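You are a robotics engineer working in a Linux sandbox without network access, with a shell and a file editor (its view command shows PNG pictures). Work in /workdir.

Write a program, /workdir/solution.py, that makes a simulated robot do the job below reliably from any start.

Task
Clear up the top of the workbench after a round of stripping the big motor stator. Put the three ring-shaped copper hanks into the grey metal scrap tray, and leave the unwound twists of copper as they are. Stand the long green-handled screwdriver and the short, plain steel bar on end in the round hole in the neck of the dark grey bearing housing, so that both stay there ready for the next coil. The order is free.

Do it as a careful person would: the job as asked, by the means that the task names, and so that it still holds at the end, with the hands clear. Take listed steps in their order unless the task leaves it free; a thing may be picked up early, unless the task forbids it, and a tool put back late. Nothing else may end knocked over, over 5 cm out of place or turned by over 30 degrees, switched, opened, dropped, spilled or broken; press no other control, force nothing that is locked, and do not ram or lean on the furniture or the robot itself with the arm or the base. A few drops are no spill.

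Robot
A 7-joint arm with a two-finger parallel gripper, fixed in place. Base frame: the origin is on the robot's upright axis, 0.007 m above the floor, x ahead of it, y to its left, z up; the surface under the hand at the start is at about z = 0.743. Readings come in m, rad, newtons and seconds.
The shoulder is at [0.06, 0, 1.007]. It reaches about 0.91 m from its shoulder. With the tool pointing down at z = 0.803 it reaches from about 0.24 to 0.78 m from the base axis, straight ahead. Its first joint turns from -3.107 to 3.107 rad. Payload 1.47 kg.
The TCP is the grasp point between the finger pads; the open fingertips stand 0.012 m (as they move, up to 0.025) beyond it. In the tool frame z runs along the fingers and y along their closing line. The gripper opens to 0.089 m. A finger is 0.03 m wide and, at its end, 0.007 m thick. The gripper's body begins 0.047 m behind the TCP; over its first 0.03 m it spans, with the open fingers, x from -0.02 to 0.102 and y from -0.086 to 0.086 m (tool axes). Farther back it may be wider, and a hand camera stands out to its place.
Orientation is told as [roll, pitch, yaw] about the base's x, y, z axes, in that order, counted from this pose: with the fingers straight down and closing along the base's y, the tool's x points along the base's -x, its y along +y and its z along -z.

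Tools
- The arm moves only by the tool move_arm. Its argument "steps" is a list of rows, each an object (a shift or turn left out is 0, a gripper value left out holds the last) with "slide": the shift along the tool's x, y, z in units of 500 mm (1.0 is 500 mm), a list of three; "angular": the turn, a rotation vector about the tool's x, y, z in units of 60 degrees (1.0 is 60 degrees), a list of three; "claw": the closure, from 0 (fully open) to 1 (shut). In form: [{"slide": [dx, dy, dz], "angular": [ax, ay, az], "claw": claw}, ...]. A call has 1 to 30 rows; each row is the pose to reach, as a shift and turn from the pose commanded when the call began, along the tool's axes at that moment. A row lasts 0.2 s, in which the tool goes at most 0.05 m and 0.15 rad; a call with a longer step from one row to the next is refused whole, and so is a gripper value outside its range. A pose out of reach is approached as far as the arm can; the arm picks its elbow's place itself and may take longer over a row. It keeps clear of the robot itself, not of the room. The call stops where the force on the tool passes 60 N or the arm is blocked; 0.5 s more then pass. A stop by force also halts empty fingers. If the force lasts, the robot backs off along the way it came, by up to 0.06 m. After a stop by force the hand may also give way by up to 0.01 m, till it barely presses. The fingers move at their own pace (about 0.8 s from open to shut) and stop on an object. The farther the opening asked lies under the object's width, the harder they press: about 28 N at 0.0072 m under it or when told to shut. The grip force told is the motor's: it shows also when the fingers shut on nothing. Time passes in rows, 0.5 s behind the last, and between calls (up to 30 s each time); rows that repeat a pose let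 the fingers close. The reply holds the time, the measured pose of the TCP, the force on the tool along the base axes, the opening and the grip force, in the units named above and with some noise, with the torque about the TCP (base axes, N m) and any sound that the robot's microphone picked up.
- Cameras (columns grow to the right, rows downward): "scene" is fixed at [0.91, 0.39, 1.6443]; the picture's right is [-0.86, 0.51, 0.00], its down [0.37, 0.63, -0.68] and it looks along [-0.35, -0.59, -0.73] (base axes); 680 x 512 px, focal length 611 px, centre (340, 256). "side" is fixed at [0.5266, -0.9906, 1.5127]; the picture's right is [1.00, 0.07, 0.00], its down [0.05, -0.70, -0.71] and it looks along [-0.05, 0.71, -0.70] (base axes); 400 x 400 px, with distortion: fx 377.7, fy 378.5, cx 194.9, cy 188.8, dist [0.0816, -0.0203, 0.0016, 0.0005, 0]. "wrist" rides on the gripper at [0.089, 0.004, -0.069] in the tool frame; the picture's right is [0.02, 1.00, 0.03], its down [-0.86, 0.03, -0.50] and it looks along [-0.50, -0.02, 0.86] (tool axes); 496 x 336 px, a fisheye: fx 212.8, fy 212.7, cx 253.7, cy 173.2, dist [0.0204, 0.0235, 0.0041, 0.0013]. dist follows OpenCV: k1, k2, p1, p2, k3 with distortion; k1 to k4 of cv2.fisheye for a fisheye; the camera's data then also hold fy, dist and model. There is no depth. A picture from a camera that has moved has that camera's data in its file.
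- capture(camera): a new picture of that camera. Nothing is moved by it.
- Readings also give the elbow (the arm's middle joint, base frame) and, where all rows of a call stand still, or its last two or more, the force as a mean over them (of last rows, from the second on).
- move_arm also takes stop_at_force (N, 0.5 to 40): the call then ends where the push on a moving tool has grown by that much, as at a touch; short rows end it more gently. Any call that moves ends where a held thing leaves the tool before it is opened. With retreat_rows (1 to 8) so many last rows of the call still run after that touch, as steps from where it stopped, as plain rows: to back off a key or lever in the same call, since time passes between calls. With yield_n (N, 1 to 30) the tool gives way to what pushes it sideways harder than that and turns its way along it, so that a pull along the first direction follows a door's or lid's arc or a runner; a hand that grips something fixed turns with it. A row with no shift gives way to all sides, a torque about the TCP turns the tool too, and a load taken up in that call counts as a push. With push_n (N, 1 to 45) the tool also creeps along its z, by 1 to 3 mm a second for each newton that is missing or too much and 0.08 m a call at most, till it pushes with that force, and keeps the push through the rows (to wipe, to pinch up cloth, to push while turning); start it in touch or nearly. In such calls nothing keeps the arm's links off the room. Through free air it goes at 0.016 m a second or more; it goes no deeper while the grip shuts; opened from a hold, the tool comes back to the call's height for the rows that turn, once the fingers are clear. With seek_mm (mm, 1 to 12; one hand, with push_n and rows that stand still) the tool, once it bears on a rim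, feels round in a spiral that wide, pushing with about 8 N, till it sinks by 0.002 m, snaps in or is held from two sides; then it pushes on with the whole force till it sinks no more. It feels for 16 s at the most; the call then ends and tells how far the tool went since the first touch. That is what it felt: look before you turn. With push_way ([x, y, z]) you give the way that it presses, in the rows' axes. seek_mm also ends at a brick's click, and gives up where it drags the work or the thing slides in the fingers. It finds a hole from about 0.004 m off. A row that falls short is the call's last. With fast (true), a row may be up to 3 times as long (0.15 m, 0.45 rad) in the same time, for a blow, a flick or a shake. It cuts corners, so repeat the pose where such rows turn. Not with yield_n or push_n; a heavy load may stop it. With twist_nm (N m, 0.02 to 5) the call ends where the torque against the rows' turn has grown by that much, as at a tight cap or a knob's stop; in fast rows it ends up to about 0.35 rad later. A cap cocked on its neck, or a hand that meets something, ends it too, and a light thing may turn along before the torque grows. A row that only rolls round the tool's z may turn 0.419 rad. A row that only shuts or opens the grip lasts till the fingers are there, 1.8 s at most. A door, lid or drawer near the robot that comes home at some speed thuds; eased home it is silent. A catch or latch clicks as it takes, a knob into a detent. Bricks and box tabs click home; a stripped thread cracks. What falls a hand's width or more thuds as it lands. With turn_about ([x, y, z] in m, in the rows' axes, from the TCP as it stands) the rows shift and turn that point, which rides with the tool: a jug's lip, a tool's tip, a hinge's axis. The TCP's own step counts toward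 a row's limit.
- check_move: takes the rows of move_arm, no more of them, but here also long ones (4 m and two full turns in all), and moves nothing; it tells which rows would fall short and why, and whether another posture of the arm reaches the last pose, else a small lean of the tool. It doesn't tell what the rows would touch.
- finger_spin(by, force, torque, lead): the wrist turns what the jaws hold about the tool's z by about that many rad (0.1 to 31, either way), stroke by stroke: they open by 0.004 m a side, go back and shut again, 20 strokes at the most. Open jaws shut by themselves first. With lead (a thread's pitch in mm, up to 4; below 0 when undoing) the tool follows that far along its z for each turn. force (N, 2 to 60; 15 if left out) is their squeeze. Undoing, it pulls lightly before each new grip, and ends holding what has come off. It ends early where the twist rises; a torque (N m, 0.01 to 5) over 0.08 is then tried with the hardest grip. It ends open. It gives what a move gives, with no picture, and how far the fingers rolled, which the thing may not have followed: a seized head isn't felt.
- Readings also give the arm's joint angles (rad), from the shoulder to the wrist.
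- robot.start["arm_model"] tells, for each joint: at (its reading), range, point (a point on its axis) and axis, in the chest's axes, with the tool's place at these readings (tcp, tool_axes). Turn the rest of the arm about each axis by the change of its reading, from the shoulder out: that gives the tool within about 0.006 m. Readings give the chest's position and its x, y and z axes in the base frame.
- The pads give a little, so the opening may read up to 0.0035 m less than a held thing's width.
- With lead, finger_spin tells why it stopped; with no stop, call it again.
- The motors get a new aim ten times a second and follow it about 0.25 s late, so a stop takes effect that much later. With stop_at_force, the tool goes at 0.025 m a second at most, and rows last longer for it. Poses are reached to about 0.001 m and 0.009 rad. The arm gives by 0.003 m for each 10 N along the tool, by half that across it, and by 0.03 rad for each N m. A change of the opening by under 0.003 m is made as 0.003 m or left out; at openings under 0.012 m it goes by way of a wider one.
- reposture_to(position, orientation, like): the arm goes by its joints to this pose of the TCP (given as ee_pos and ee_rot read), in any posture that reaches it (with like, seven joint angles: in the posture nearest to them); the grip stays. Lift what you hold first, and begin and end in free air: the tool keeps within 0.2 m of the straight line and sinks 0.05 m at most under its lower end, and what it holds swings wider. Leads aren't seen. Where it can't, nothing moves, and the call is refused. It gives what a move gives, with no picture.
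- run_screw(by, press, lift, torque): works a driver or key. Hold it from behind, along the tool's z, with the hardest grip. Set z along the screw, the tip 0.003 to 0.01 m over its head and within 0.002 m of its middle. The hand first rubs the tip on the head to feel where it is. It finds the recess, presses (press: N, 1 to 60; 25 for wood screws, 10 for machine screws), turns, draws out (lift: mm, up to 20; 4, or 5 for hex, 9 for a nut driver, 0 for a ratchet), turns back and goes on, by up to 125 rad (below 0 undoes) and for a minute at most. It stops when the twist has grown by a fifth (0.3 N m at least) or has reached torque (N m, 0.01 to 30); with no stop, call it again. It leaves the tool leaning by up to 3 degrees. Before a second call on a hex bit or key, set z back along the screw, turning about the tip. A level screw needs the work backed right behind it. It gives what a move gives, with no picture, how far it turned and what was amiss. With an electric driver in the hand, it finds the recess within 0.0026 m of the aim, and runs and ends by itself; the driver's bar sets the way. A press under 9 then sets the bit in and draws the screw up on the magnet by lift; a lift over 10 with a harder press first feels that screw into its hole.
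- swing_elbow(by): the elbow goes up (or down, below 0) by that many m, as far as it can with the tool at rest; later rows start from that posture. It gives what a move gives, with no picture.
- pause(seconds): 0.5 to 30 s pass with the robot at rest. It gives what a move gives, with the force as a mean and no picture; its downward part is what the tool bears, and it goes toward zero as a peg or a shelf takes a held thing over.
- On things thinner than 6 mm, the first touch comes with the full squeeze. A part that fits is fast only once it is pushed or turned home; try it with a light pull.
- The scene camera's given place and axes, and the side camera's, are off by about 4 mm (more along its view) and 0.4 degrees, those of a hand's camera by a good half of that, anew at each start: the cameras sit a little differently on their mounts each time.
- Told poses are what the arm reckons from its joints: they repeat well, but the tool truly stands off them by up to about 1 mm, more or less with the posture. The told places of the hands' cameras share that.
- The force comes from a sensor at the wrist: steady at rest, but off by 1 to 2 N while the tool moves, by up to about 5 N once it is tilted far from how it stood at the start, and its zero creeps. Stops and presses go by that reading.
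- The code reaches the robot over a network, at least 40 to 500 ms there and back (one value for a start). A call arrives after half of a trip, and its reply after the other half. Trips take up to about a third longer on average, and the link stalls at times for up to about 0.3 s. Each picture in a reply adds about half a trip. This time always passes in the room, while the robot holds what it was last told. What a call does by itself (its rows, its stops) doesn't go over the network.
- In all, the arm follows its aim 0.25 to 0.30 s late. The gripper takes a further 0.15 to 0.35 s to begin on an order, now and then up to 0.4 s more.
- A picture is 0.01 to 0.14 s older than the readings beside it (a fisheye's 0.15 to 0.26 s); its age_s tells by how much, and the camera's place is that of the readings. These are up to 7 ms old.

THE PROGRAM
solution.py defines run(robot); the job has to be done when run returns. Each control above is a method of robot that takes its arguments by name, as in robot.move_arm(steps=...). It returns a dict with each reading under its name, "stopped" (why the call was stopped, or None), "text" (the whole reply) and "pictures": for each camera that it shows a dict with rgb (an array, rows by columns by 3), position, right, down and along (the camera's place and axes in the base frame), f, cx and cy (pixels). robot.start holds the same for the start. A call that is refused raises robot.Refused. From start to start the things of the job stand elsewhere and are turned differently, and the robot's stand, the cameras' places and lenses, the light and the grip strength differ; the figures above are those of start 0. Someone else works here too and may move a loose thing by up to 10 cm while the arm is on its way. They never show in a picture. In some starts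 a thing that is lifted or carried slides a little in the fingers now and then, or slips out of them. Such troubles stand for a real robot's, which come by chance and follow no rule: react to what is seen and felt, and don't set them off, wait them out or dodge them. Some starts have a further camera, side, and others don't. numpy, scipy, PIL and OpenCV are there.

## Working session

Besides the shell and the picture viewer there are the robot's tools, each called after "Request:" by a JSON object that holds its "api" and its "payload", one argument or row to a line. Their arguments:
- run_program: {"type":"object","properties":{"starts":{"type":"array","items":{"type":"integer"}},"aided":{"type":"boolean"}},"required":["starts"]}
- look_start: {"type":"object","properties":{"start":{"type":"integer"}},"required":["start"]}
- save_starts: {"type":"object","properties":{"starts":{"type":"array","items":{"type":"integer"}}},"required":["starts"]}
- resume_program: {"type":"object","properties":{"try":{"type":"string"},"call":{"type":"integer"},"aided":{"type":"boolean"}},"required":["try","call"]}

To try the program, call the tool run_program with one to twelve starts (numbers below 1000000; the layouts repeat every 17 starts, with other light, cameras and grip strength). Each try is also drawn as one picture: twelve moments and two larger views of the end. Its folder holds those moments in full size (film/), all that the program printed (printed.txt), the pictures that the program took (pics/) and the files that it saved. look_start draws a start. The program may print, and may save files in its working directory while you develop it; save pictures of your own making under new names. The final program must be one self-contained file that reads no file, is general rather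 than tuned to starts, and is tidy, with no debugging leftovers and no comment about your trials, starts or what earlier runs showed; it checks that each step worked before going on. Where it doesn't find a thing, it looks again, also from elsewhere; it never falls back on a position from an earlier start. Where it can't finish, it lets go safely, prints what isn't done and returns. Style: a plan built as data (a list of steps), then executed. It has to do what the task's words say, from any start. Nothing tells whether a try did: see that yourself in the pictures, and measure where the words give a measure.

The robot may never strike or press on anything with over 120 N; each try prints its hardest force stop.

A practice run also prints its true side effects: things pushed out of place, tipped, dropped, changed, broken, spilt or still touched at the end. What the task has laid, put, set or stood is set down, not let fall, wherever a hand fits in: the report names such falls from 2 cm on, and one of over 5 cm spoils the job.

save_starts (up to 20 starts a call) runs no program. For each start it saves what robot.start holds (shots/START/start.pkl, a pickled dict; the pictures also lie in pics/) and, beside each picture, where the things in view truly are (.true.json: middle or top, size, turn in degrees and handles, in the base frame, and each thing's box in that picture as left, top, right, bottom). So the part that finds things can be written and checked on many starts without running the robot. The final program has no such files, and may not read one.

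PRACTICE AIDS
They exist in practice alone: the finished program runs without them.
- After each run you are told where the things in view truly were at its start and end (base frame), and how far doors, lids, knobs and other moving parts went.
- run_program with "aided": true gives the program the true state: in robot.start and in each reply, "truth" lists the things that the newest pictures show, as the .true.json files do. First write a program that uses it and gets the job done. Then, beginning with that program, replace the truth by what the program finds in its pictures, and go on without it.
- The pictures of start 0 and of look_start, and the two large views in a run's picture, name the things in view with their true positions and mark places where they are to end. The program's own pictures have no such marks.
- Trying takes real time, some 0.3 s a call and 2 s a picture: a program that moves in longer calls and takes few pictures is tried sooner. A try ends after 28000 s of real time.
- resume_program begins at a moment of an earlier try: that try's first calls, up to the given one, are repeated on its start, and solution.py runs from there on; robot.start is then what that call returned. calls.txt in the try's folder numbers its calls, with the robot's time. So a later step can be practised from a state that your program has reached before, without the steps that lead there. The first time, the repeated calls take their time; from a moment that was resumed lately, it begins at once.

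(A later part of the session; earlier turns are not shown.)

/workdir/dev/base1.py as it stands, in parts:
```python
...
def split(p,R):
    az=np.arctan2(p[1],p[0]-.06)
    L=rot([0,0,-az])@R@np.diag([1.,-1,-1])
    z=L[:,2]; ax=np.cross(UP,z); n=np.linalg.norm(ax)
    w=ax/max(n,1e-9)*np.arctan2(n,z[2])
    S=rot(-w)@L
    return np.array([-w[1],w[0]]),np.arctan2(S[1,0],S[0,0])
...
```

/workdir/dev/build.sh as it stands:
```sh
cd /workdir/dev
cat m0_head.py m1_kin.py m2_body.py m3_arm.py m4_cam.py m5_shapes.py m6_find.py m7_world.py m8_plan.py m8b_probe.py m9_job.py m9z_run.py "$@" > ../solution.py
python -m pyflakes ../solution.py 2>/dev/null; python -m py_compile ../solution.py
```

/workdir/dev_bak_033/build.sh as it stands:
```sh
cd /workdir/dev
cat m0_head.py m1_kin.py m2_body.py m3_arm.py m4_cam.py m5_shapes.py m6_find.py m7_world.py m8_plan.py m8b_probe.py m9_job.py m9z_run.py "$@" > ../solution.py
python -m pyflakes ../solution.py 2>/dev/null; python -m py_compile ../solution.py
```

View /workdir/runs/047_start1009/film.png

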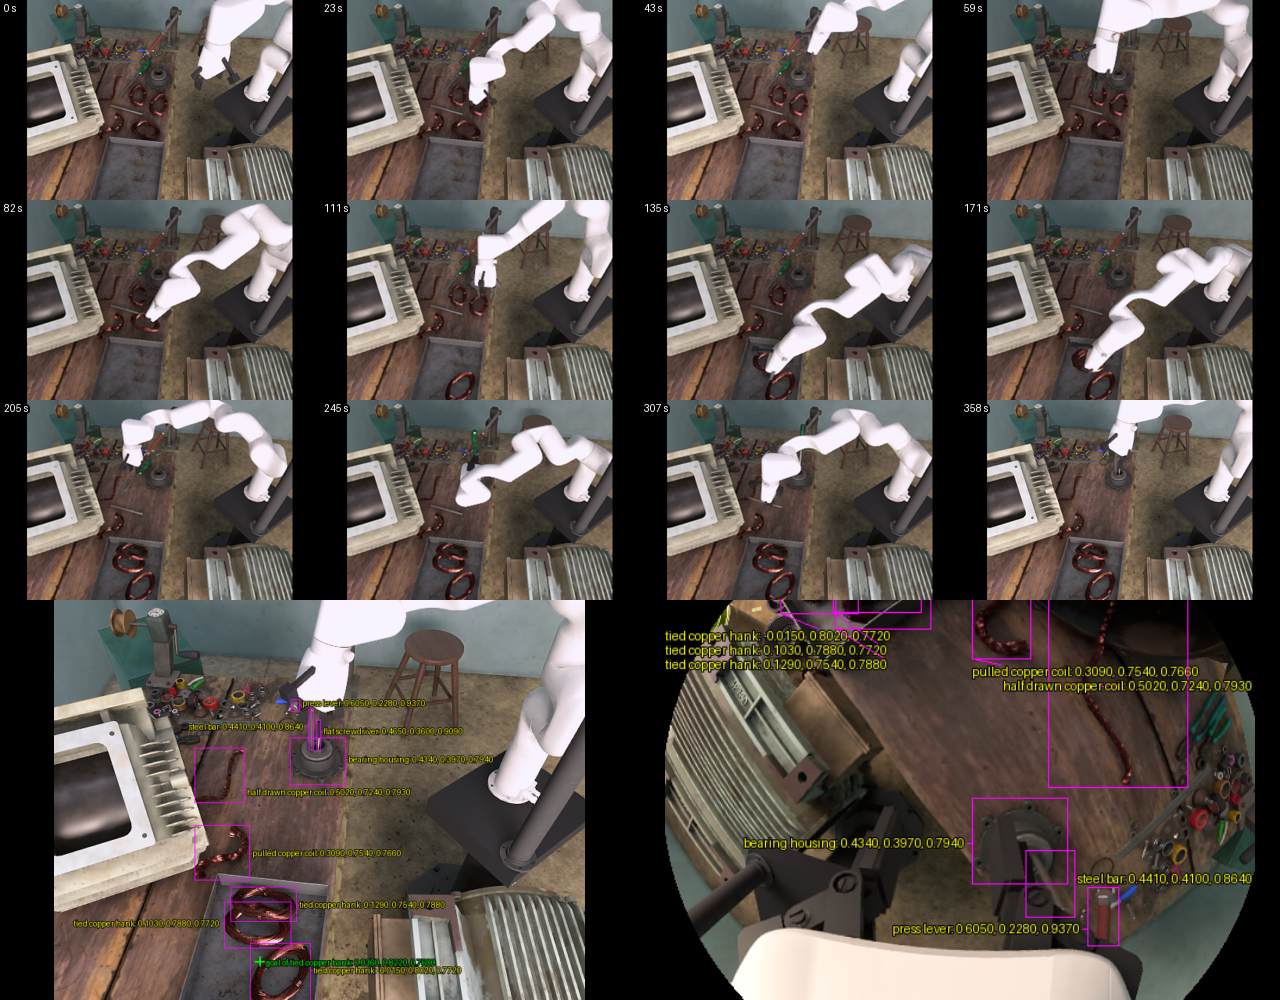

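View /workdir/runs/047_start1012/film.png

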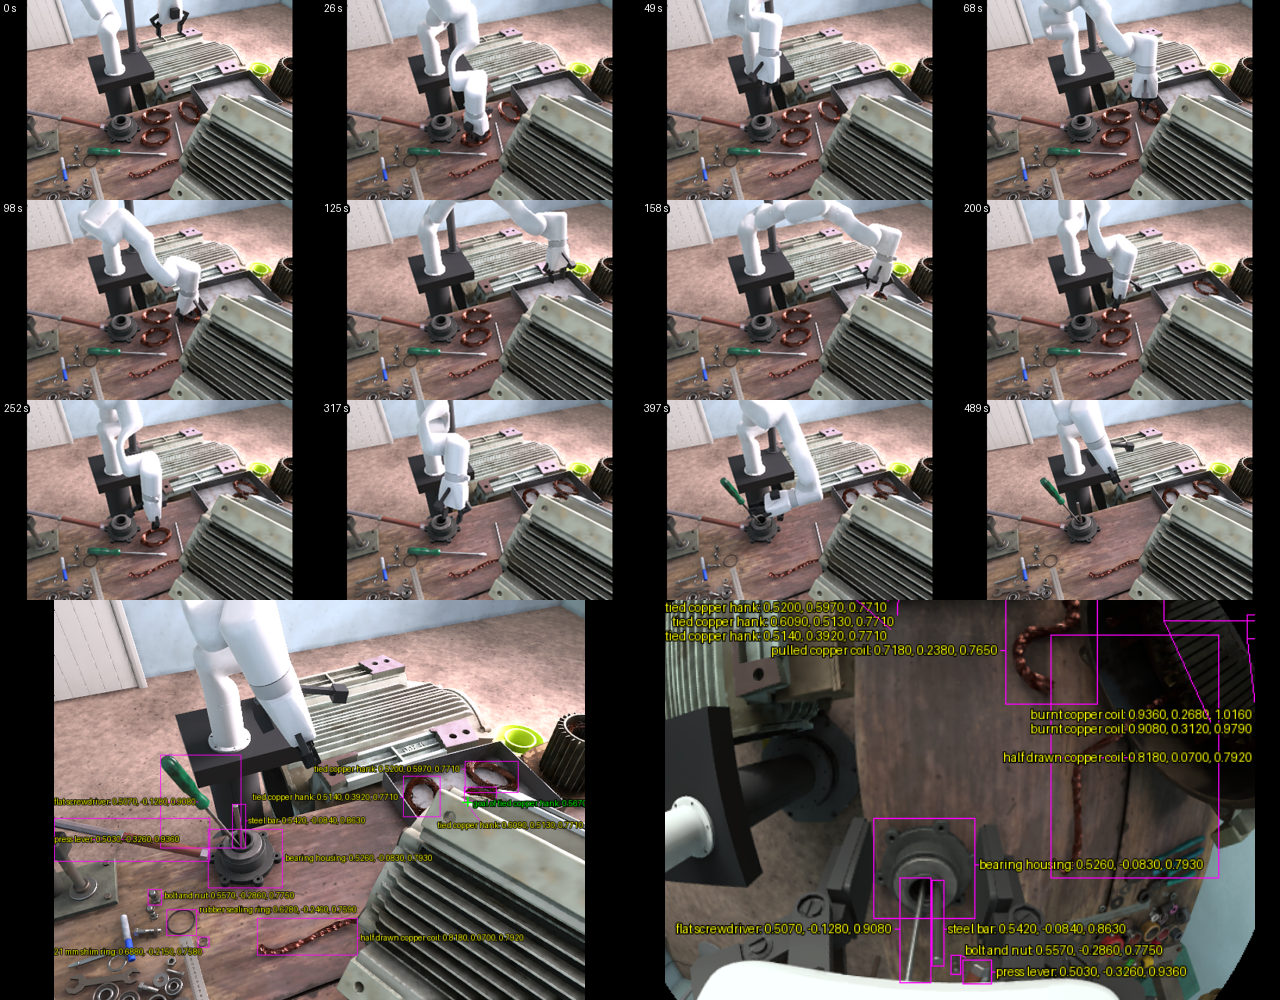

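Request:
{"api": "run_program", "payload": {
  "starts": [1017,1018,1019,1020,1021,1022,1023,1024,1025,73541,408216,951377]
}}

```text
start 1017: the program ran to its end; ended at 479 s after 213 calls; force stops 0; side effects: none; picture: runs/048_start1017/film.png
truly, at the start (base frame, m): tied copper hank middle [0.152, 0.596, 0.768], turned 43.0 degrees; copper scrap tray top [-0.02, 0.776, 0.76], turned -41.0 degrees; tied copper hank middle [0.226, 0.482, 0.768], turned -28.0 degrees; tied copper hank middle [0.356, 0.522, 0.768], turned -47.0 degrees; flat screwdriver middle [0.477, 0.468, 0.769], turned 114.0 degrees; steel bar middle [0.309, 0.614, 0.762], turned 37.0 degrees; bearing housing middle [0.379, 0.372, 0.793], turned -32.0 degrees; press lever middle [0.565, 0.199, 0.936], turned to -0.0 degrees (shut 0.0, open 100.0)
truly, at the end (base frame, m): tied copper hank middle [0.044, 0.686, 0.771], turned -160.0 degrees; copper scrap tray top [-0.02, 0.777, 0.76], turned -41.0 degrees; tied copper hank middle [-0.081, 0.778, 0.771], turned 108.0 degrees; tied copper hank middle [0.041, 0.814, 0.771], turned -40.0 degrees; flat screwdriver middle [0.414, 0.339, 0.908], turned 136.0 degrees; steel bar middle [0.386, 0.386, 0.863], turned -168.0 degrees; bearing housing middle [0.38, 0.372, 0.793], turned -32.0 degrees; pulled copper coil middle [0.255, 0.716, 0.766]; half drawn copper coil middle [0.448, 0.692, 0.793]; press lever middle [0.565, 0.199, 0.936], turned to -0.0 degrees (shut 0.0, open 100.0); 21 mm shim ring middle [0.564, 0.414, 0.759], turned -35.0 degrees; burnt copper coil middle [0.314, 0.912, 0.98]
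truly, parts that move: press lever turns from 0 (shut) to 100 (open) degrees: -0 at the start, -0 to -0 on the way, -0 at the end; press ram slides from 0 (shut) to 38 (open) mm: -0 at the start, -0 to -0 on the way, -0 at the end
1 of 3 hanks in the tray: it has left the fingers
2 of 3 hanks in the tray: it has left the fingers
All done.

start 1018: the program ran to its end; ended at 389 s after 199 calls; force stops 0; side effects: none; picture: runs/048_start1018/film.png
truly, at the start (base frame, m): tied copper hank middle [0.67, 0.275, 0.752], turned 13.0 degrees; copper scrap tray top [0.71, 0.529, 0.744], turned -94.0 degrees; tied copper hank middle [0.643, 0.125, 0.752], turned -82.0 degrees; tied copper hank middle [0.768, 0.087, 0.752], turned -97.0 degrees; flat screwdriver middle [0.789, -0.055, 0.753], turned 59.0 degrees; bearing housing bore top [0.655, -0.044, 0.757], turned -77.0 degrees; steel bar middle [0.81, 0.166, 0.747], turned -16.0 degrees
truly, at the end (base frame, m): tied copper hank middle [0.641, 0.449, 0.755], turned 56.0 degrees; copper scrap tray top [0.71, 0.529, 0.744], turned -94.0 degrees; tied copper hank middle [0.747, 0.404, 0.755], turned -2.0 degrees; tied copper hank middle [0.65, 0.573, 0.755], turned -123.0 degrees; flat screwdriver middle [0.668, -0.091, 0.893], turned 106.0 degrees; steel bar middle [0.64, -0.041, 0.848], turned -108.0 degrees; bearing housing middle [0.655, -0.044, 0.778], turned -77.0 degrees; press lever middle [0.63, -0.287, 0.921], turned to -0.0 degrees (shut 0.0, open 100.0); half drawn copper coil middle [0.955, 0.1, 0.777]; pulled copper coil middle [0.86, 0.271, 0.75]; rubber sealing ring middle [0.757, -0.211, 0.744], turned -94.0 degrees; bolt and nut middle [0.686, -0.249, 0.761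], turned 57.0 degrees; 21 mm shim ring middle [0.839, -0.174, 0.743], turned -134.0 degrees; bolt and nut middle [0.722, -0.26, 0.749], turned -116.0 degrees
truly, parts that move: press lever turns from 0 (shut) to 100 (open) degrees: -0 at the start, -0 to -0 on the way, -0 at the end; press ram slides from 0 (shut) to 38 (open) mm: -0 at the start, -0 to -0 on the way, -0 at the end
the screwdriver standing in the housing: it has left the fingers
All done.

start 1019: the program ran to its end; ended at 391 s after 177 calls; force stops 0; side effects: none; picture: runs/048_start1019/film.png
truly, at the start (base frame, m): tied copper hank middle [0.588, -0.149, 0.761], turned -41.0 degrees; copper scrap tray top [0.771, 0.012, 0.753], turned -131.0 degrees; tied copper hank middle [0.469, -0.252, 0.761], turned -125.0 degrees; tied copper hank middle [0.521, -0.356, 0.761], turned -130.0 degrees; flat screwdriver middle [0.461, -0.481, 0.762], turned 25.0 degrees; bearing housing bore top [0.358, -0.398, 0.766], turned -118.0 degrees; steel bar middle [0.606, -0.315, 0.756], turned -53.0 degrees; bearing housing middle [0.358, -0.398, 0.787], turned -118.0 degrees; pulled copper coil middle [0.709, -0.262, 0.759]; press lever middle [0.189, -0.569, 0.93], turned to -0.0 degrees (shut 0.0, open 100.0); half drawn copper coil middle [0.682, -0.455, 0.786]; 21 mm shim ring middle [0.408, -0.561, 0.752], turned -104.0 degrees
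truly, at the end (base frame, m): tied copper hank middle [0.776, 0.088, 0.764], turned -73.0 degrees; copper scrap tray top [0.771, 0.012, 0.753], turned -131.0 degrees; tied copper hank middle [0.799, -0.054, 0.764], turned -132.0 degrees; tied copper hank middle [0.677, -0.028, 0.764], turned -72.0 degrees; flat screwdriver middle [0.315, -0.422, 0.902], turned 30.0 degrees; steel bar middle [0.369, -0.409, 0.857], turned -124.0 degrees; bearing housing middle [0.358, -0.398, 0.787], turned -118.0 degrees; pulled copper coil middle [0.709, -0.262, 0.759]; half drawn copper coil middle [0.682, -0.455, 0.786]; press lever middle [0.189, -0.569, 0.93], turned to -0.0 degrees (shut 0.0, open 100.0); 21 mm shim ring middle [0.408, -0.561, 0.752], turned -104.0 degrees
truly, parts that move: press lever turns from 0 (shut) to 100 (open) degrees: -0 at the start, -0 to -0 on the way, -0 at the end; press ram slides from 0 (shut) to 38 (open) mm: -0 at the start, -0 to -0 on the way, -0 at the end
All done.

start 1020: the program ran to its end; ended at 388 s after 198 calls; force stops 0; side effects: none; picture: runs/048_start1020/film.png
truly, at the start (base frame, m): tied copper hank middle [0.621, -0.184, 0.755], turned -58.0 degrees; copper scrap tray top [0.831, -0.033, 0.746], turned -132.0 degrees; tied copper hank middle [0.513, -0.286, 0.755], turned -143.0 degrees; tied copper hank middle [0.572, -0.39, 0.755], turned -118.0 degrees; flat screwdriver middle [0.509, -0.519, 0.755], turned 22.0 degrees; steel bar middle [0.662, -0.358, 0.748], turned -54.0 degrees; press lever middle [0.242, -0.605, 0.922], turned to -0.0 degrees (shut 0.0, open 100.0); press ram middle [0.164, -0.666, 0.845], slid to -0.0 (shut 0.0, open 0.038); bearing housing middle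 [0.417, -0.431, 0.779], turned -132.0 degrees; bolt and nut middle [0.309, -0.609, 0.751], turned -158.0 degrees; bolt and nut middle [0.331, -0.641, 0.751], turned -153.0 degrees; rubber sealing ring middle [0.388, -0.623, 0.745], turned -132.0 degrees; bolt and nut middle [0.349, -0.673, 0.751], turned -149.0 degrees
truly, at the end (base frame, m): tied copper hank middle [0.84, 0.03, 0.758], turned -7.0 degrees; copper scrap tray top [0.831, -0.033, 0.746], turned -132.0 degrees; tied copper hank middle [0.738, -0.072, 0.758], turned 82.0 degrees; tied copper hank middle [0.837, -0.1, 0.758], turned -133.0 degrees; flat screwdriver middle [0.384, -0.468, 0.894], turned 49.0 degrees; steel bar middle [0.405, -0.421, 0.849], turned 31.0 degrees; bearing housing middle [0.415, -0.432, 0.779], turned -132.0 degrees; pulled copper coil middle [0.765, -0.306, 0.752]; half drawn copper coil middle [0.736, -0.499, 0.779]; press lever middle [0.242, -0.605, 0.922], turned to -0.0 degrees (shut 0.0, open 100.0); 21 mm shim ring middle [0.491, -0.615, 0.745], turned -161.0 degrees; rubber sealing ring middle [0.388, -0.623, 0.745], turned -132.0 degrees
truly, parts that move: press lever turns from 0 (shut) to 100 (open) degrees: -0 at the start, -0 to -0 on the way, -0 at the end; press ram slides from 0 (shut) to 38 (open) mm: -0 at the start, -0 to -0 on the way, -0 at the end
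the screwdriver standing in the housing: it has left the fingers
All done.

start 1021: the program ran to its end; ended at 369 s after 181 calls; force stops 0; side effects: none; picture: runs/048_start1021/film.png
truly, at the start (base frame, m): tied copper hank middle [0.584, 0.31, 0.753], turned 12.0 degrees; copper scrap tray top [0.64, 0.548, 0.746], turned -90.0 degrees; tied copper hank middle [0.547, 0.183, 0.753], turned -97.0 degrees; tied copper hank middle [0.689, 0.083, 0.753], turned -87.0 degrees; flat screwdriver middle [0.723, -0.029, 0.755], turned 63.0 degrees; bearing housing bore top [0.595, -0.029, 0.759], turned -88.0 degrees; steel bar middle [0.729, 0.193, 0.749], turned -12.0 degrees; copper scrap tray middle [0.64, 0.548, 0.771], turned -90.0 degrees
truly, at the end (base frame, m): tied copper hank middle [0.59, 0.459, 0.757], turned 58.0 degrees; copper scrap tray top [0.64, 0.548, 0.746], turned -90.0 degrees; tied copper hank middle [0.592, 0.603, 0.757], turned 60.0 degrees; tied copper hank middle [0.696, 0.5, 0.757], turned -96.0 degrees; flat screwdriver middle [0.593, -0.078, 0.894], turned 87.0 degrees; steel bar middle [0.609, -0.027, 0.849], turned 90.0 degrees; bearing housing middle [0.595, -0.029, 0.779], turned -88.0 degrees; pulled copper coil middle [0.772, 0.301, 0.752]; half drawn copper coil middle [0.879, 0.137, 0.779]; press lever middle [0.58, -0.271, 0.922], turned to -0.0 degrees (shut 0.0, open 100.0); 21 mm shim ring middle [0.763, -0.125, 0.745], turned -59.0 degrees; burnt copper coil middle [0.959, 0.383, 0.966]; rubber sealing ring middle [0.701, -0.187, 0.745], turned -90.0 degrees; burnt copper coil middle [1.03, 0.274, 0.989]; motor stator middle [1.012, 0.302, 0.952], turned -61.0 degrees
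truly, parts that move: press lever turns from 0 (shut) to 100 (open) degrees: -0 at the start, -0 to -0 on the way, -0 at the end; press ram slides from 0 (shut) to 38 (open) mm: -0 at the start, -0 to -0 on the way, -0 at the end
All done.

start 1022: the program ran to its end; ended at 390 s after 178 calls; force stops 0; side effects: none; picture: runs/048_start1022/film.png
truly, at the start (base frame, m): tied copper hank middle [0.674, -0.293, 0.754], turned -68.0 degrees; copper scrap tray top [0.858, -0.129, 0.745], turned -137.0 degrees; tied copper hank middle [0.553, -0.388, 0.754], turned -153.0 degrees; tied copper hank middle [0.576, -0.509, 0.754], turned -130.0 degrees; flat screwdriver middle [0.517, -0.613, 0.755], turned 17.0 degrees; bearing housing bore top [0.424, -0.507, 0.759], turned -135.0 degrees; steel bar middle [0.684, -0.463, 0.748], turned -59.0 degrees; bearing housing middle [0.424, -0.507, 0.779], turned -135.0 degrees
truly, at the end (base frame, m): tied copper hank middle [0.858, -0.065, 0.756], turned -19.0 degrees; copper scrap tray top [0.858, -0.129, 0.745], turned -137.0 degrees; tied copper hank middle [0.754, -0.139, 0.756], turned 39.0 degrees; tied copper hank middle [0.824, -0.231, 0.756], turned -78.0 degrees; flat screwdriver middle [0.388, -0.539, 0.894], turned 39.0 degrees; steel bar middle [0.438, -0.515, 0.849], turned 9.0 degrees; bearing housing middle [0.424, -0.507, 0.779], turned -135.0 degrees; press lever middle [0.243, -0.671, 0.922], turned to -0.0 degrees (shut 0.0, open 100.0); pulled copper coil middle [0.792, -0.42, 0.752]; half drawn copper coil middle [0.746, -0.61, 0.779]; rubber sealing ring middle [0.388, -0.702, 0.745], turned -137.0 degrees; bolt and nut middle [0.31, -0.681, 0.762], turned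 42.0 degrees
truly, parts that move: press lever turns from 0 (shut) to 100 (open) degrees: -0 at the start, -0 to -0 on the way, -0 at the end; press ram slides from 0 (shut) to 38 (open) mm: -0 at the start, -0 to -0 on the way, -0 at the end
All done.

start 1023: the program ran to its end; ended at 520 s after 276 calls; force stops 0; side effects: tied copper hank was let fall 4 cm into its place; picture: runs/048_start1023/film.png
truly, at the start (base frame, m): tied copper hank middle [0.609, 0.384, 0.755], turned -176.0 degrees; copper scrap tray top [0.598, 0.646, 0.747], turned -86.0 degrees; tied copper hank middle [0.585, 0.251, 0.755], turned -89.0 degrees; tied copper hank middle [0.718, 0.211, 0.755], turned -95.0 degrees; flat screwdriver middle [0.747, 0.071, 0.756], turned 70.0 degrees; bearing housing bore top [0.618, 0.085, 0.76], turned -84.0 degrees; steel bar middle [0.747, 0.3, 0.75], turned -8.0 degrees
truly, at the end (base frame, m): tied copper hank middle [0.543, 0.57, 0.758], turned -114.0 degrees; copper scrap tray top [0.599, 0.656, 0.747], turned -88.0 degrees; tied copper hank middle [0.541, 0.416, 0.755], turned -7.0 degrees; tied copper hank middle [0.552, 0.707, 0.758], turned -147.0 degrees; flat screwdriver middle [0.627, 0.037, 0.896], turned 102.0 degrees; bearing housing bore top [0.618, 0.085, 0.76], turned -84.0 degrees; steel bar middle [0.631, 0.093, 0.851], turned -27.0 degrees; bearing housing middle [0.618, 0.085, 0.781], turned -84.0 degrees; press lever middle [0.629, -0.174, 0.924], turned to -0.0 degrees (shut 0.0, open 100.0); 21 mm shim ring middle [0.774, -0.004, 0.746], turned -118.0 degrees; pulled copper coil middle [0.783, 0.412, 0.753]; half drawn copper coil middle [0.9, 0.254, 0.78]; rubber sealing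 ring middle [0.743, -0.082, 0.747], turned -87.0 degrees; bolt and nut middle [0.679, -0.129, 0.753], turned -113.0 degrees
truly, parts that move: press lever turns from 0 (shut) to 100 (open) degrees: -0 at the start, -0 to -0 on the way, -0 at the end; press ram slides from 0 (shut) to 38 (open) mm: -0 at the start, -0 to -0 on the way, -0 at the end
1 of 3 hanks in the tray: it has left the fingers
2 of 3 hanks in the tray: it has left the fingers
2 of 3 hanks in the tray: it has left the fingers
2 of 3 hanks in the tray: it has left the fingers
2 of 3 hanks in the tray: it has left the fingers
2 of 3 hanks in the tray: it has left the fingers
2 of 3 hanks in the tray: it has left the fingers
All done.

start 1024: the program ran to its end; ended at 397 s after 177 calls; force stops 0; side effects: none; picture: runs/048_start1024/film.png
truly, at the start (base frame, m): tied copper hank middle [0.275, 0.626, 0.752], turned 33.0 degrees; copper scrap tray top [0.125, 0.826, 0.744], turned -50.0 degrees; tied copper hank middle [0.305, 0.488, 0.752], turned 115.0 degrees; tied copper hank middle [0.446, 0.515, 0.752], turned -47.0 degrees; flat screwdriver middle [0.561, 0.439, 0.753], turned 103.0 degrees; steel bar middle [0.423, 0.613, 0.747], turned 28.0 degrees; bearing housing middle [0.462, 0.351, 0.778], turned -40.0 degrees
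truly, at the end (base frame, m): tied copper hank middle [0.134, 0.73, 0.755], turned -15.0 degrees; copper scrap tray top [0.125, 0.826, 0.744], turned -50.0 degrees; tied copper hank middle [0.055, 0.836, 0.755], turned -110.0 degrees; tied copper hank middle [0.217, 0.801, 0.755], turned -81.0 degrees; flat screwdriver middle [0.497, 0.317, 0.893], turned 134.0 degrees; steel bar middle [0.45, 0.341, 0.848], turned 176.0 degrees; bearing housing middle [0.462, 0.351, 0.778], turned -40.0 degrees; pulled copper coil middle [0.386, 0.722, 0.75]; press lever middle [0.608, 0.161, 0.921], turned to -0.0 degrees (shut 0.0, open 100.0); half drawn copper coil middle [0.573, 0.666, 0.777]; 21 mm shim ring middle [0.631, 0.397, 0.743], turned -11.0 degrees; rubber sealing ring middle [0.646, 0.304, 0.744], turned -50.0 degrees; bolt and nut middle [0.622, 0.227, 0.75], turned -77.0 degrees
truly, parts that move: press lever turns from 0 (shut) to 100 (open) degrees: -0 at the start, -0 to -0 on the way, -0 at the end; press ram slides from 0 (shut) to 38 (open) mm: -0 at the start, -0 to -0 on the way, -0 at the end
All done.

start 1025: the program ran to its end; ended at 389 s after 198 calls; force stops 0; side effects: none; picture: runs/048_start1025/film.png
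truly, at the start (base frame, m): tied copper hank middle [0.549, 0.37, 0.77], turned -15.0 degrees; copper scrap tray top [0.544, 0.64, 0.761], turned -90.0 degrees; tied copper hank middle [0.542, 0.217, 0.77], turned -84.0 degrees; tied copper hank middle [0.65, 0.185, 0.77], turned -91.0 degrees; flat screwdriver middle [0.683, 0.05, 0.77], turned 68.0 degrees; bearing housing bore top [0.551, 0.054, 0.774], turned -98.0 degrees; steel bar middle [0.681, 0.279, 0.764], turned -11.0 degrees; press lever middle [0.544, -0.189, 0.937], turned to -0.0 degrees (shut 0.0, open 100.0); press ram middle [0.529, -0.287, 0.86], slid to -0.0 (shut 0.0, open 0.038); bearing housing middle [0.551, 0.054, 0.794], turned -98.0 degrees; bolt and nut middle [0.585, -0.165, 0.766], turned -107.0 degrees; bolt and nut middle [0.633, -0.154, 0.766], turned -110.0 degrees; bolt and nut middle [0.668, -0.165, 0.785], turned -74.0 degrees; rubber sealing ring middle [0.663, -0.102, 0.76], turned -89.0 degrees; marker pen middle [0.667, -0.206, 0.765], turned -173.0 degrees; hex nut middle [0.724, -0.068, 0.767], turned -86.0 degrees
truly, at the end (base frame, m): tied copper hank middle [0.497, 0.662, 0.773], turned 30.0 degrees; copper scrap tray top [0.544, 0.639, 0.761], turned -90.0 degrees; tied copper hank middle [0.601, 0.574, 0.773], turned -88.0 degrees; tied copper hank middle [0.493, 0.541, 0.773], turned 153.0 degrees; flat screwdriver middle [0.548, 0.005, 0.909], turned 89.0 degrees; bearing housing bore top [0.551, 0.053, 0.774], turned -98.0 degrees; steel bar middle [0.566, 0.056, 0.864], turned 18.0 degrees; bearing housing middle [0.551, 0.053, 0.794], turned -98.0 degrees; half drawn copper coil middle [0.831, 0.227, 0.794]; pulled copper coil middle [0.72, 0.387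, 0.767]; press lever middle [0.544, -0.189, 0.937], turned to -0.0 degrees (shut 0.0, open 100.0); 21 mm shim ring middle [0.73, -0.028, 0.76], turned -74.0 degrees; hex nut middle [0.724, -0.068, 0.767], turned -86.0 degrees; rubber sealing ring middle [0.663, -0.102, 0.76], turned -89.0 degrees
truly, parts that move: press lever turns from 0 (shut) to 100 (open) degrees: -0 at the start, -0 to -0 on the way, -0 at the end; press ram slides from 0 (shut) to 38 (open) mm: -0 at the start, -0 to -0 on the way, -0 at the end
1 of 3 hanks in the tray: the hank isn't where it was
2 of 3 hanks in the tray: it has left the fingers
All done.

start 73541: the program ran to its end; ended at 377 s after 185 calls; force stops 0; side effects: none; picture: runs/048_start73541/film.png
truly, at the start (base frame, m): tied copper hank middle [0.588, -0.149, 0.761], turned -41.0 degrees; copper scrap tray top [0.771, 0.012, 0.753], turned -131.0 degrees; tied copper hank middle [0.469, -0.252, 0.761], turned -125.0 degrees; tied copper hank middle [0.521, -0.356, 0.761], turned -130.0 degrees; flat screwdriver middle [0.461, -0.481, 0.762], turned 25.0 degrees; bearing housing bore top [0.358, -0.398, 0.766], turned -118.0 degrees; steel bar middle [0.606, -0.315, 0.756], turned -53.0 degrees
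truly, at the end (base frame, m): tied copper hank middle [0.773, 0.086, 0.764], turned -70.0 degrees; copper scrap tray top [0.771, 0.012, 0.753], turned -131.0 degrees; tied copper hank middle [0.799, -0.051, 0.764], turned -132.0 degrees; tied copper hank middle [0.678, -0.027, 0.764], turned -70.0 degrees; flat screwdriver middle [0.314, -0.421, 0.902], turned 28.0 degrees; steel bar middle [0.371, -0.407, 0.857], turned -146.0 degrees; bearing housing middle [0.357, -0.399, 0.787], turned -119.0 degrees; pulled copper coil middle [0.709, -0.262, 0.759]; half drawn copper coil middle [0.682, -0.455, 0.786]; 21 mm shim ring middle [0.408, -0.561, 0.752], turned -104.0 degrees; press lever middle [0.189, -0.569, 0.93], turned to -0.0 degrees (shut 0.0, open 100.0); burnt copper coil middle [0.904, -0.322, 0.974]; burnt copper coil middle [0.887, -0.451, 0.997]; motor stator middle [0.891, -0.418, 0.959], turned -102.0 degrees; rubber sealing ring middle [0.336, -0.584, 0.753], turned -131.0 degrees
truly, parts that move: press lever turns from 0 (shut) to 100 (open) degrees: -0 at the start, -0 to -0 on the way, -0 at the end; press ram slides from 0 (shut) to 38 (open) mm: -0 at the start, -0 to -0 on the way, -0 at the end
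All done.

start 408216: the program ran to its end; ended at 370 s after 181 calls; force stops 0; side effects: none; picture: runs/048_start408216/film.png
truly, at the start (base frame, m): tied copper hank middle [0.612, -0.331, 0.768], turned -52.0 degrees; copper scrap tray top [0.808, -0.148, 0.758], turned -141.0 degrees; tied copper hank middle [0.471, -0.367, 0.768], turned -146.0 degrees; tied copper hank middle [0.512, -0.491, 0.768], turned -127.0 degrees; flat screwdriver middle [0.439, -0.602, 0.768], turned 17.0 degrees; bearing housing bore top [0.346, -0.502, 0.771], turned -137.0 degrees; steel bar middle [0.609, -0.468, 0.761], turned -63.0 degrees
truly, at the end (base frame, m): tied copper hank middle [0.825, -0.051, 0.771], turned 38.0 degrees; copper scrap tray top [0.808, -0.148, 0.758], turned -141.0 degrees; tied copper hank middle [0.717, -0.151, 0.771], turned 9.0 degrees; tied copper hank middle [0.774, -0.247, 0.771], turned -168.0 degrees; flat screwdriver middle [0.306, -0.528, 0.907], turned 32.0 degrees; steel bar middle [0.34, -0.488, 0.862], turned -176.0 degrees; bearing housing middle [0.346, -0.502, 0.792], turned -137.0 degrees; pulled copper coil middle [0.719, -0.434, 0.764]; half drawn copper coil middle [0.659, -0.619, 0.791]; press lever middle [0.153, -0.642, 0.935], turned to -0.0 degrees (shut 0.0, open 100.0)
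truly, parts that move: press lever turns from 0 (shut) to 100 (open) degrees: -0 at the start, -0 to -0 on the way, -0 at the end; press ram slides from 0 (shut) to 38 (open) mm: -0 at the start, -0 to -0 on the way, -0 at the end
All done.

start 951377: the program ran to its end; ended at 622 s after 298 calls; force stops 0; side effects: scrap tray was pushed out of place; card mat was pushed out of place; picture: runs/048_start951377/film.png
truly, at the start (base frame, m): tied copper hank middle [0.198, 0.637, 0.769], turned -144.0 degrees; copper scrap tray top [0.036, 0.822, 0.76], turned -42.0 degrees; tied copper hank middle [0.288, 0.499, 0.769], turned -49.0 degrees; tied copper hank middle [0.403, 0.555, 0.769], turned -33.0 degrees; flat screwdriver middle [0.526, 0.489, 0.769], turned 115.0 degrees; bearing housing bore top [0.434, 0.397, 0.773], turned -53.0 degrees; steel bar middle [0.36, 0.651, 0.763], turned 36.0 degrees; press lever middle [0.605, 0.228, 0.937], turned to -0.0 degrees (shut 0.0, open 100.0); bearing housing middle [0.434, 0.397, 0.794], turned -53.0 degrees; press ram middle [0.665, 0.15, 0.859], slid to -0.0 (shut 0.0, open 0.038); bolt and nut middle [0.627, 0.264, 0.765], turned -79.0 degrees; bolt and nut middle [0.641, 0.318, 0.765], turned -64.0 degrees; rubber sealing ring middle [0.623, 0.375, 0.759], turned -42.0 degrees; bolt and nut middle [0.673, 0.335, 0.766], turned -59.0 degrees; marker pen middle [0.702, 0.306, 0.765], turned -127.0 degrees; hex nut middle [0.659, 0.458, 0.762], turned -31.0 degrees
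truly, at the end (base frame, m): tied copper hank middle [-0.156, 0.898, 0.772], turned -97.0 degrees; copper scrap tray top [-0.127, 0.923, 0.76], turned -33.0 degrees; tied copper hank middle [-0.046, 0.86, 0.772], turned -129.0 degrees; tied copper hank middle [0.126, 0.807, 0.769], turned -74.0 degrees; flat screwdriver middle [0.466, 0.361, 0.909], turned 134.0 degrees; bearing housing bore top [0.434, 0.397, 0.773], turned -53.0 degrees; steel bar middle [0.443, 0.41, 0.864], turned 82.0 degrees; pulled copper coil middle [0.309, 0.754, 0.766]; bearing housing middle [0.434, 0.397, 0.794], turned -53.0 degrees; half drawn copper coil middle [0.502, 0.724, 0.793]; burnt copper coil middle [0.373, 0.948, 0.98]; burnt copper coil middle [0.425, 0.941, 1.017]; burnt copper coil middle [0.344, 0.96, 0.918]; burnt copper coil middle [0.35, 0.953, 0.881]; motor stator middle [0.469, 0.934, 0.966], turned -13.0 degrees
truly, parts that move: press lever turns from 0 (shut) to 100 (open) degrees: -0 at the start, -0 to -0 on the way, -0 at the end; press ram slides from 0 (shut) to 38 (open) mm: -0 at the start, -0 to -0 on the way, -0 at the end
3 of 3 hanks in the tray: the arm fell short of its pose
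3 of 3 hanks in the tray: the scrap tray wasn't found
3 of 3 hanks in the tray: not seen
3 of 3 hanks in the tray: not seen
3 of 3 hanks in the tray: no free pose is in reach
3 of 3 hanks in the tray: no free pose is in reach
3 of 3 hanks in the tray: not seen
3 of 3 hanks in the tray: no free pose is in reach
3 of 3 hanks in the tray: no free pose is in reach
3 of 3 hanks in the tray: no free pose is in reach
3 of 3 hanks in the tray: no free pose is in reach
3 of 3 hanks in the tray: no free pose is in reach
Not done: 3 of 3 hanks in the tray
```

View /workdir/runs/048_start951377/film.png

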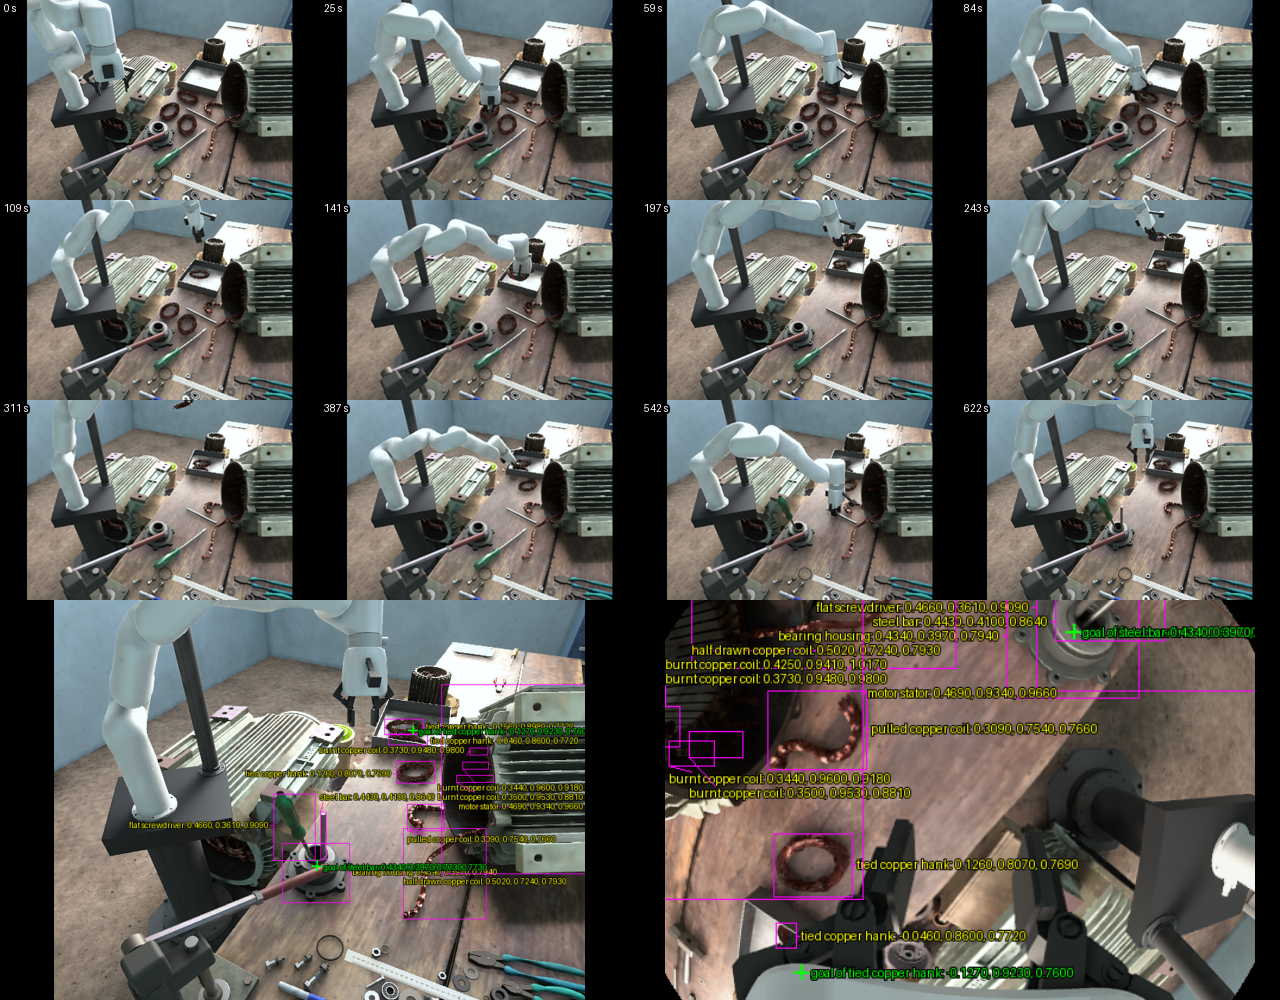

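```bash
cd /workdir; sed -n 76,125p runs/048_start951377/calls.txt | tr '\n' ';'; echo; ls runs/048_start951377/pics | grep png | tr '\n' ' '; echo; sed -n 1,14p dev/m8_plan.py; sed -n 61,168p dev/m8_plan.py
```

```text
76 150.3 s move_arm;77 154.2 s move_arm;78 155.5 s pause;79 155.7 s capture;80 159.8 s move_arm;81 161.0 s pause;82 161.2 s capture;83 163.3 s move_arm;84 168.3 s move_arm;85 169.6 s pause;86 169.8 s capture;87 173.5 s move_arm;88 175.8 s move_arm;89 176.8 s move_arm;90 178.5 s move_arm;91 180.9 s move_arm;92 185.7 s move_arm;93 189.5 s move_arm;94 194.2 s move_arm;95 195.4 s pause;96 195.6 s capture;97 197.1 s pause;98 197.3 s capture;99 198.6 s pause;100 198.8 s capture;101 202.9 s move_arm;102 204.1 s pause;103 204.3 s capture;104 209.4 s move_arm;105 210.6 s pause;106 210.8 s capture;107 214.3 s move_arm;108 215.5 s pause;109 215.7 s capture;110 221.2 s move_arm;111 222.3 s pause;112 222.6 s capture;113 228.8 s move_arm;114 230.0 s pause;115 230.2 s capture;116 233.2 s move_arm;117 234.5 s pause;118 234.8 s capture;119 238.5 s move_arm;120 239.7 s pause;121 240.0 s capture;122 242.9 s pause;123 243.3 s capture;124 244.6 s pause;125 244.8 s capture;
000_scene.png 000_side.png 000_wrist.png 005_wrist.png 010_wrist.png 014_wrist.png 021_wrist.png 023_scene.png 025_side.png 029_wrist.png 033_wrist.png 036_wrist.png 040_wrist.png 042_scene.png 044_side.png 048_wrist.png 052_wrist.png 057_wrist.png 075_wrist.png 079_wrist.png 084_wrist.png 100_wrist.png 104_wrist.png 109_wrist.png 121_wrist.png 123_scene.png 125_side.png 128_wrist.png 132_wrist.png 135_wrist.png 139_wrist.png 142_wrist.png 146_wrist.png 149_wrist.png 151_scene.png 153_side.png 157_wrist.png 161_wrist.png 164_wrist.png 167_wrist.png 171_wrist.png 174_wrist.png 178_wrist.png 181_wrist.png 185_wrist.png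 193_wrist.png 197_wrist.png 212_wrist.png 215_wrist.png 218_wrist.png 222_wrist.png 237_wrist.png 240_wrist.png 243_wrist.png 246_wrist.png 249_wrist.png 254_wrist.png 287_wrist.png 290_wrist.png 293_wrist.png 297_wrist.png 316_wrist.png 319_wrist.png 322_wrist.png 325_wrist.png 328_wrist.png 332_wrist.png 335_wrist.png 338_wrist.png 341_wrist.png 

# ---------------------------------------------------------------- choosing poses and routes

NOTHING = np.zeros((0, 4))
HOVER = 0.06
ENTRY_HEIGHT = RIM_HEIGHT + 0.025
LEAN = 0.22
DUCK = 0.012
RETREAT = 0.09


def over(value, limit):
    return np.maximum(value - limit, 0)

class Planner:
    def __init__(self, arm, world):
        self.arm, self.world, self.kinematics = arm, world, arm.kinematics

    def body(self, postures, width, load=NOTHING):
        """Spheres round the arm, the hand and its load."""
        pos, rot, points, axes = self.kinematics.forward(postures)
        return np.concatenate([link_spheres(points, axes), placed(np.vstack([hand_spheres(width), load]), pos, rot)], 1)

    def strain(self, q):
        """The cost of postures near a joint's end, a stretched or folded elbow or a straight wrist."""
        margin = np.minimum(q - self.kinematics.low, self.kinematics.high - q)
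        return (6 * (over(0.5, margin) ** 2).sum(1) + 6 * over(0.8, q[:, 3]) ** 2 + 6 * over(q[:, 3], 2.5) ** 2
                + 12 * over(0.7, q[:, 5]) ** 2 + 12 * over(-0.3, q[:, 1]) ** 2)

    def rate(self, stations, width, load=NOTHING, but=None):
        """Cost and first posture of many manoeuvres, each passing one pose of every station (positions, rotations)."""
        postures, strain, gap, trespass = [], 0, np.inf, 0
        for pos, rot in stations:
            q, reached = self.kinematics.solve(pos, rot, postures[-1] if postures else None)
            postures.append(q)
            spheres = self.body(q, width, load)
            heights = self.world.heights(spheres)
            bulk = heights[:, spheres[0, :, 3] > 0.016].min(1)
            gap = np.minimum(gap, np.minimum(self.world.gap(spheres, but), bulk - 0.015))
            possible = reached & (q[:, 3] > 0.6) & (q[:, 5] > 0.2) & (heights.min(1) > -0.007)
            strain = np.maximum(strain, np.where(possible, self.strain(q), np.inf))
            trespass = np.maximum(trespass, self.world.trespass(spheres))
        crowding = np.where(gap < -0.006, np.inf, 40 * over(0.025, gap) + 400 * over(0.006, gap))
        return strain + crowding + 15 * over(trespass, 0.01) + 40 * over(trespass, 0.06), postures[0]

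    def effort(self, start, end):
        return 0.25 * np.linalg.norm(end - start, axis=-1)

    def cheapest(self, costs, rate):
        """Index and posture of the best choice; rate prices a batch of indices on top of their own costs."""
        order, best = np.argsort(costs)[:4000], (np.inf, None, None)
        for batch in np.array_split(order, len(order) // 400 + 1):
            if not len(batch) or costs[batch[0]] > best[0] - 0.8:
                break
            extra, postures = rate(batch)
            pick = (costs[batch] + extra).argmin()
            best = min(best, (costs[batch[pick]] + extra[pick], batch[pick], postures[pick]), key=lambda b: b[0])
        if best[1] is None:
            raise NoWay("no free pose is in reach")
        return best[1:]

    def route(self, goal, load):
        """Postures that take the tool to the goal, as near to a straight line as clears everything."""
        random, t = np.random.default_rng(0), np.linspace(0, 1, 37)[:, None]
        direct = self.arm.joints + t * (goal - self.arm.joints)
        blend = 13.5 * t * (1 - t) * np.hstack([2 / 3 - t, t - 1 / 3])
        track, turns = self.kinematics.forward(direct[::12])[:2]
        thirds = np.linspace(track[0], track[-1], 4)[1:3]

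        def curves(detours):
            rot = turn(4 * detours[..., 3:].reshape(-1, 3)) @ np.tile(turns[1:3], (len(detours), 1, 1))
            seeds = np.tile(direct[[12, 24]], (len(detours), 1))
            knots = self.kinematics.solve((thirds + detours[..., :3]).reshape(-1, 3), rot, seeds)[0]
            return direct + blend @ (knots - seeds).reshape(-1, 2, 7)

        def margins(postures):
            q = postures.reshape(-1, 7)
            spheres = self.body(q, self.arm.width, load)
            found = [self.world.gap(spheres) - 0.02, self.world.heights(spheres).min(1) - 0.055,
                     0.03 - self.world.trespass(spheres), 0.01 * (1 - self.strain(q))]
            return np.stack(found, -1).reshape(*postures.shape[:-1], -1)

        allowed = np.minimum(margins(direct[[0, -1]]).min(0), 0)
        detours = np.zeros((1, 2, 6))
        for spread in (0.04, 0.07, 0.04, 0.02, 0.1, 0.05, 0.02, 0.1, 0.05, 0.02, 0.01):
            postures = curves(detours)
            lack = over(allowed, margins(postures))
            best = (30 * (lack.max(1) + 2 * lack.mean(1)).sum(1) + np.linalg.norm(detours, axis=(1, 2))).argmin()
            if lack[best].max() < 0.004:
                break
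            changes = spread * random.normal(size=(50, 2, 6)) * (random.random((50, 2, 6)) < 0.4)
            changes[:5] = np.multiply.outer((0, 0.015, 0.03, 0.06, 0.1), [np.eye(6)[2]])
            changes[5] = np.pad(track[1:3] - thirds, ((0, 0), (0, 3))) - detours[best]
            detours = detours[best] + changes
        if lack[best].max() > 0.012:
            raise NoWay("no free route was found")
        return postures[best]

    def viewpoint(self, mount, target, distance, best_slant, load, used):
        """A tool pose that shows the target to the wrist camera, away from the places already used."""
        place, axes = mount
        sight = unit(axes[2] - 0.25 * axes[1])
        inward = bearing(self.world.shoulder - target)
        slant, side, back, roll = np.array(list(product(
            (0.01, 0.2, 0.4, 0.6, 0.8), (0, -1, 1), (1, 1.25, 1.6), np.arange(10) * np.pi / 5))).T
        ray = -(heading(inward + side) * np.sin(slant)[:, None] + UP * np.cos(slant)[:, None])
        level = Rotation.align_vectors([-UP, heading(inward)], [sight, unit(np.cross(sight, axes[0]))])[0].as_matrix()
        rot = turn(unit(np.cross(-UP, ray)) * slant[:, None]) @ turn(np.outer(roll, UP)) @ level
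        eye = target - ray * distance * back[:, None]
        pos = eye - rot @ place
        cost = 4 * (slant - best_slant) ** 2 + 20 * over(best_slant - 0.1, slant) + 3 * (back - 1)
        cost += sum(25 * over(0.14, np.linalg.norm(eye - u, axis=1)) for u in used)

        def rate(i):
            extra, q = self.rate([(pos[i], rot[i])], self.arm.width, load)
            spheres = self.body(q, self.arm.width, load)
            safe = (self.world.trespass(spheres) < 0.03) & (self.world.gap(spheres) > 0.025)
            return np.where(safe, extra + self.effort(self.arm.joints, q), np.inf), q

        index, posture = self.cheapest(cost, rate)
        return pos[index], rot[index], posture
```

```bash
cd /workdir/dev; cat > t_force.py <<'EOF'

def run(robot):
    print(' | '.join(l for l in robot.start['text'].split('\n') if not l.startswith('chest'))[:1200])
EOF
sh build.sh t_force.py
```

```text
(no output)
```

Request:
{"api": "resume_program", "payload": {
  "try": "048_start951377",
  "call": 92
}}

```text
start 951377: the program ran to its end; ended at 186 s after 0 calls; force stops 0; side effects: scrap tray was pushed out of place; card mat was pushed out of place; hank is still touched; picture: runs/049_start951377/film.png
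truly, at the start (base frame, m): tied copper hank middle [0.198, 0.637, 0.769], turned -144.0 degrees; copper scrap tray top [0.036, 0.822, 0.76], turned -42.0 degrees; tied copper hank middle [0.288, 0.499, 0.769], turned -49.0 degrees; tied copper hank middle [0.403, 0.555, 0.769], turned -33.0 degrees; flat screwdriver middle [0.526, 0.489, 0.769], turned 115.0 degrees; bearing housing bore top [0.434, 0.397, 0.773], turned -53.0 degrees; steel bar middle [0.36, 0.651, 0.763], turned 36.0 degrees; press lever middle [0.605, 0.228, 0.937], turned to -0.0 degrees (shut 0.0, open 100.0); bearing housing middle [0.434, 0.397, 0.794], turned -53.0 degrees; press ram middle [0.665, 0.15, 0.859], slid to -0.0 (shut 0.0, open 0.038); bolt and nut middle [0.627, 0.264, 0.765], turned -79.0 degrees; bolt and nut middle [0.641, 0.318, 0.765], turned -64.0 degrees; rubber sealing ring middle [0.623, 0.375, 0.759], turned -42.0 degrees; bolt and nut middle [0.673, 0.335, 0.766], turned -59.0 degrees; marker pen middle [0.702, 0.306, 0.765], turned -127.0 degrees; hex nut middle [0.659, 0.458, 0.762], turned -31.0 degrees
truly, at the end (base frame, m): tied copper hank middle [-0.124, 0.884, 0.772], turned -95.0 degrees; copper scrap tray top [-0.096, 0.91, 0.76], turned -32.0 degrees; tied copper hank middle [-0.021, 0.83, 0.772], turned -149.0 degrees; tied copper hank middle [0.122, 0.82, 0.831], turned -30.0 degrees; flat screwdriver middle [0.526, 0.489, 0.769], turned 115.0 degrees; steel bar middle [0.36, 0.651, 0.763], turned 36.0 degrees; pulled copper coil middle [0.309, 0.754, 0.766]; burnt copper coil middle [0.35, 0.953, 0.881]; burnt copper coil middle [0.344, 0.96, 0.918]; burnt copper coil middle [0.371, 0.946, 0.849]; burnt copper coil middle [0.373, 0.948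, 0.98]; burnt copper coil middle [0.404, 0.948, 0.828]; copper scrap tray middle [-0.096, 0.91, 0.784], turned -32.0 degrees; motor stator middle [0.469, 0.934, 0.966], turned -13.0 degrees; half drawn copper coil middle [0.502, 0.724, 0.793]; burnt copper coil middle [0.548, 0.922, 0.881]
truly, parts that move: press lever turns from 0 (shut) to 100 (open) degrees: -0 at the start, -0 to -0 on the way, -0 at the end; press ram slides from 0 (shut) to 38 (open) mm: -0 at the start, -0 to -0 on the way, -0 at the end
time_s: 185.7 | ee_pos: [0.1693, 0.8061, 0.8664] | ee_rot: [0.173, 0.487, -1.674] | ft_force: [22.0, -13.3, 6.2] | torque: [-0.33, -0.45, 0.38] | width: 0.0224 | gripper_force: 28.1 | joint angles: [1.506, 1.098, -0.077, 0.829, -0.169, 0.744, 0.161] | elbow: [0.0819, 0.284, 1.0939] | joints allow a turn about the tool's z of: [3.142, -3.491]
```

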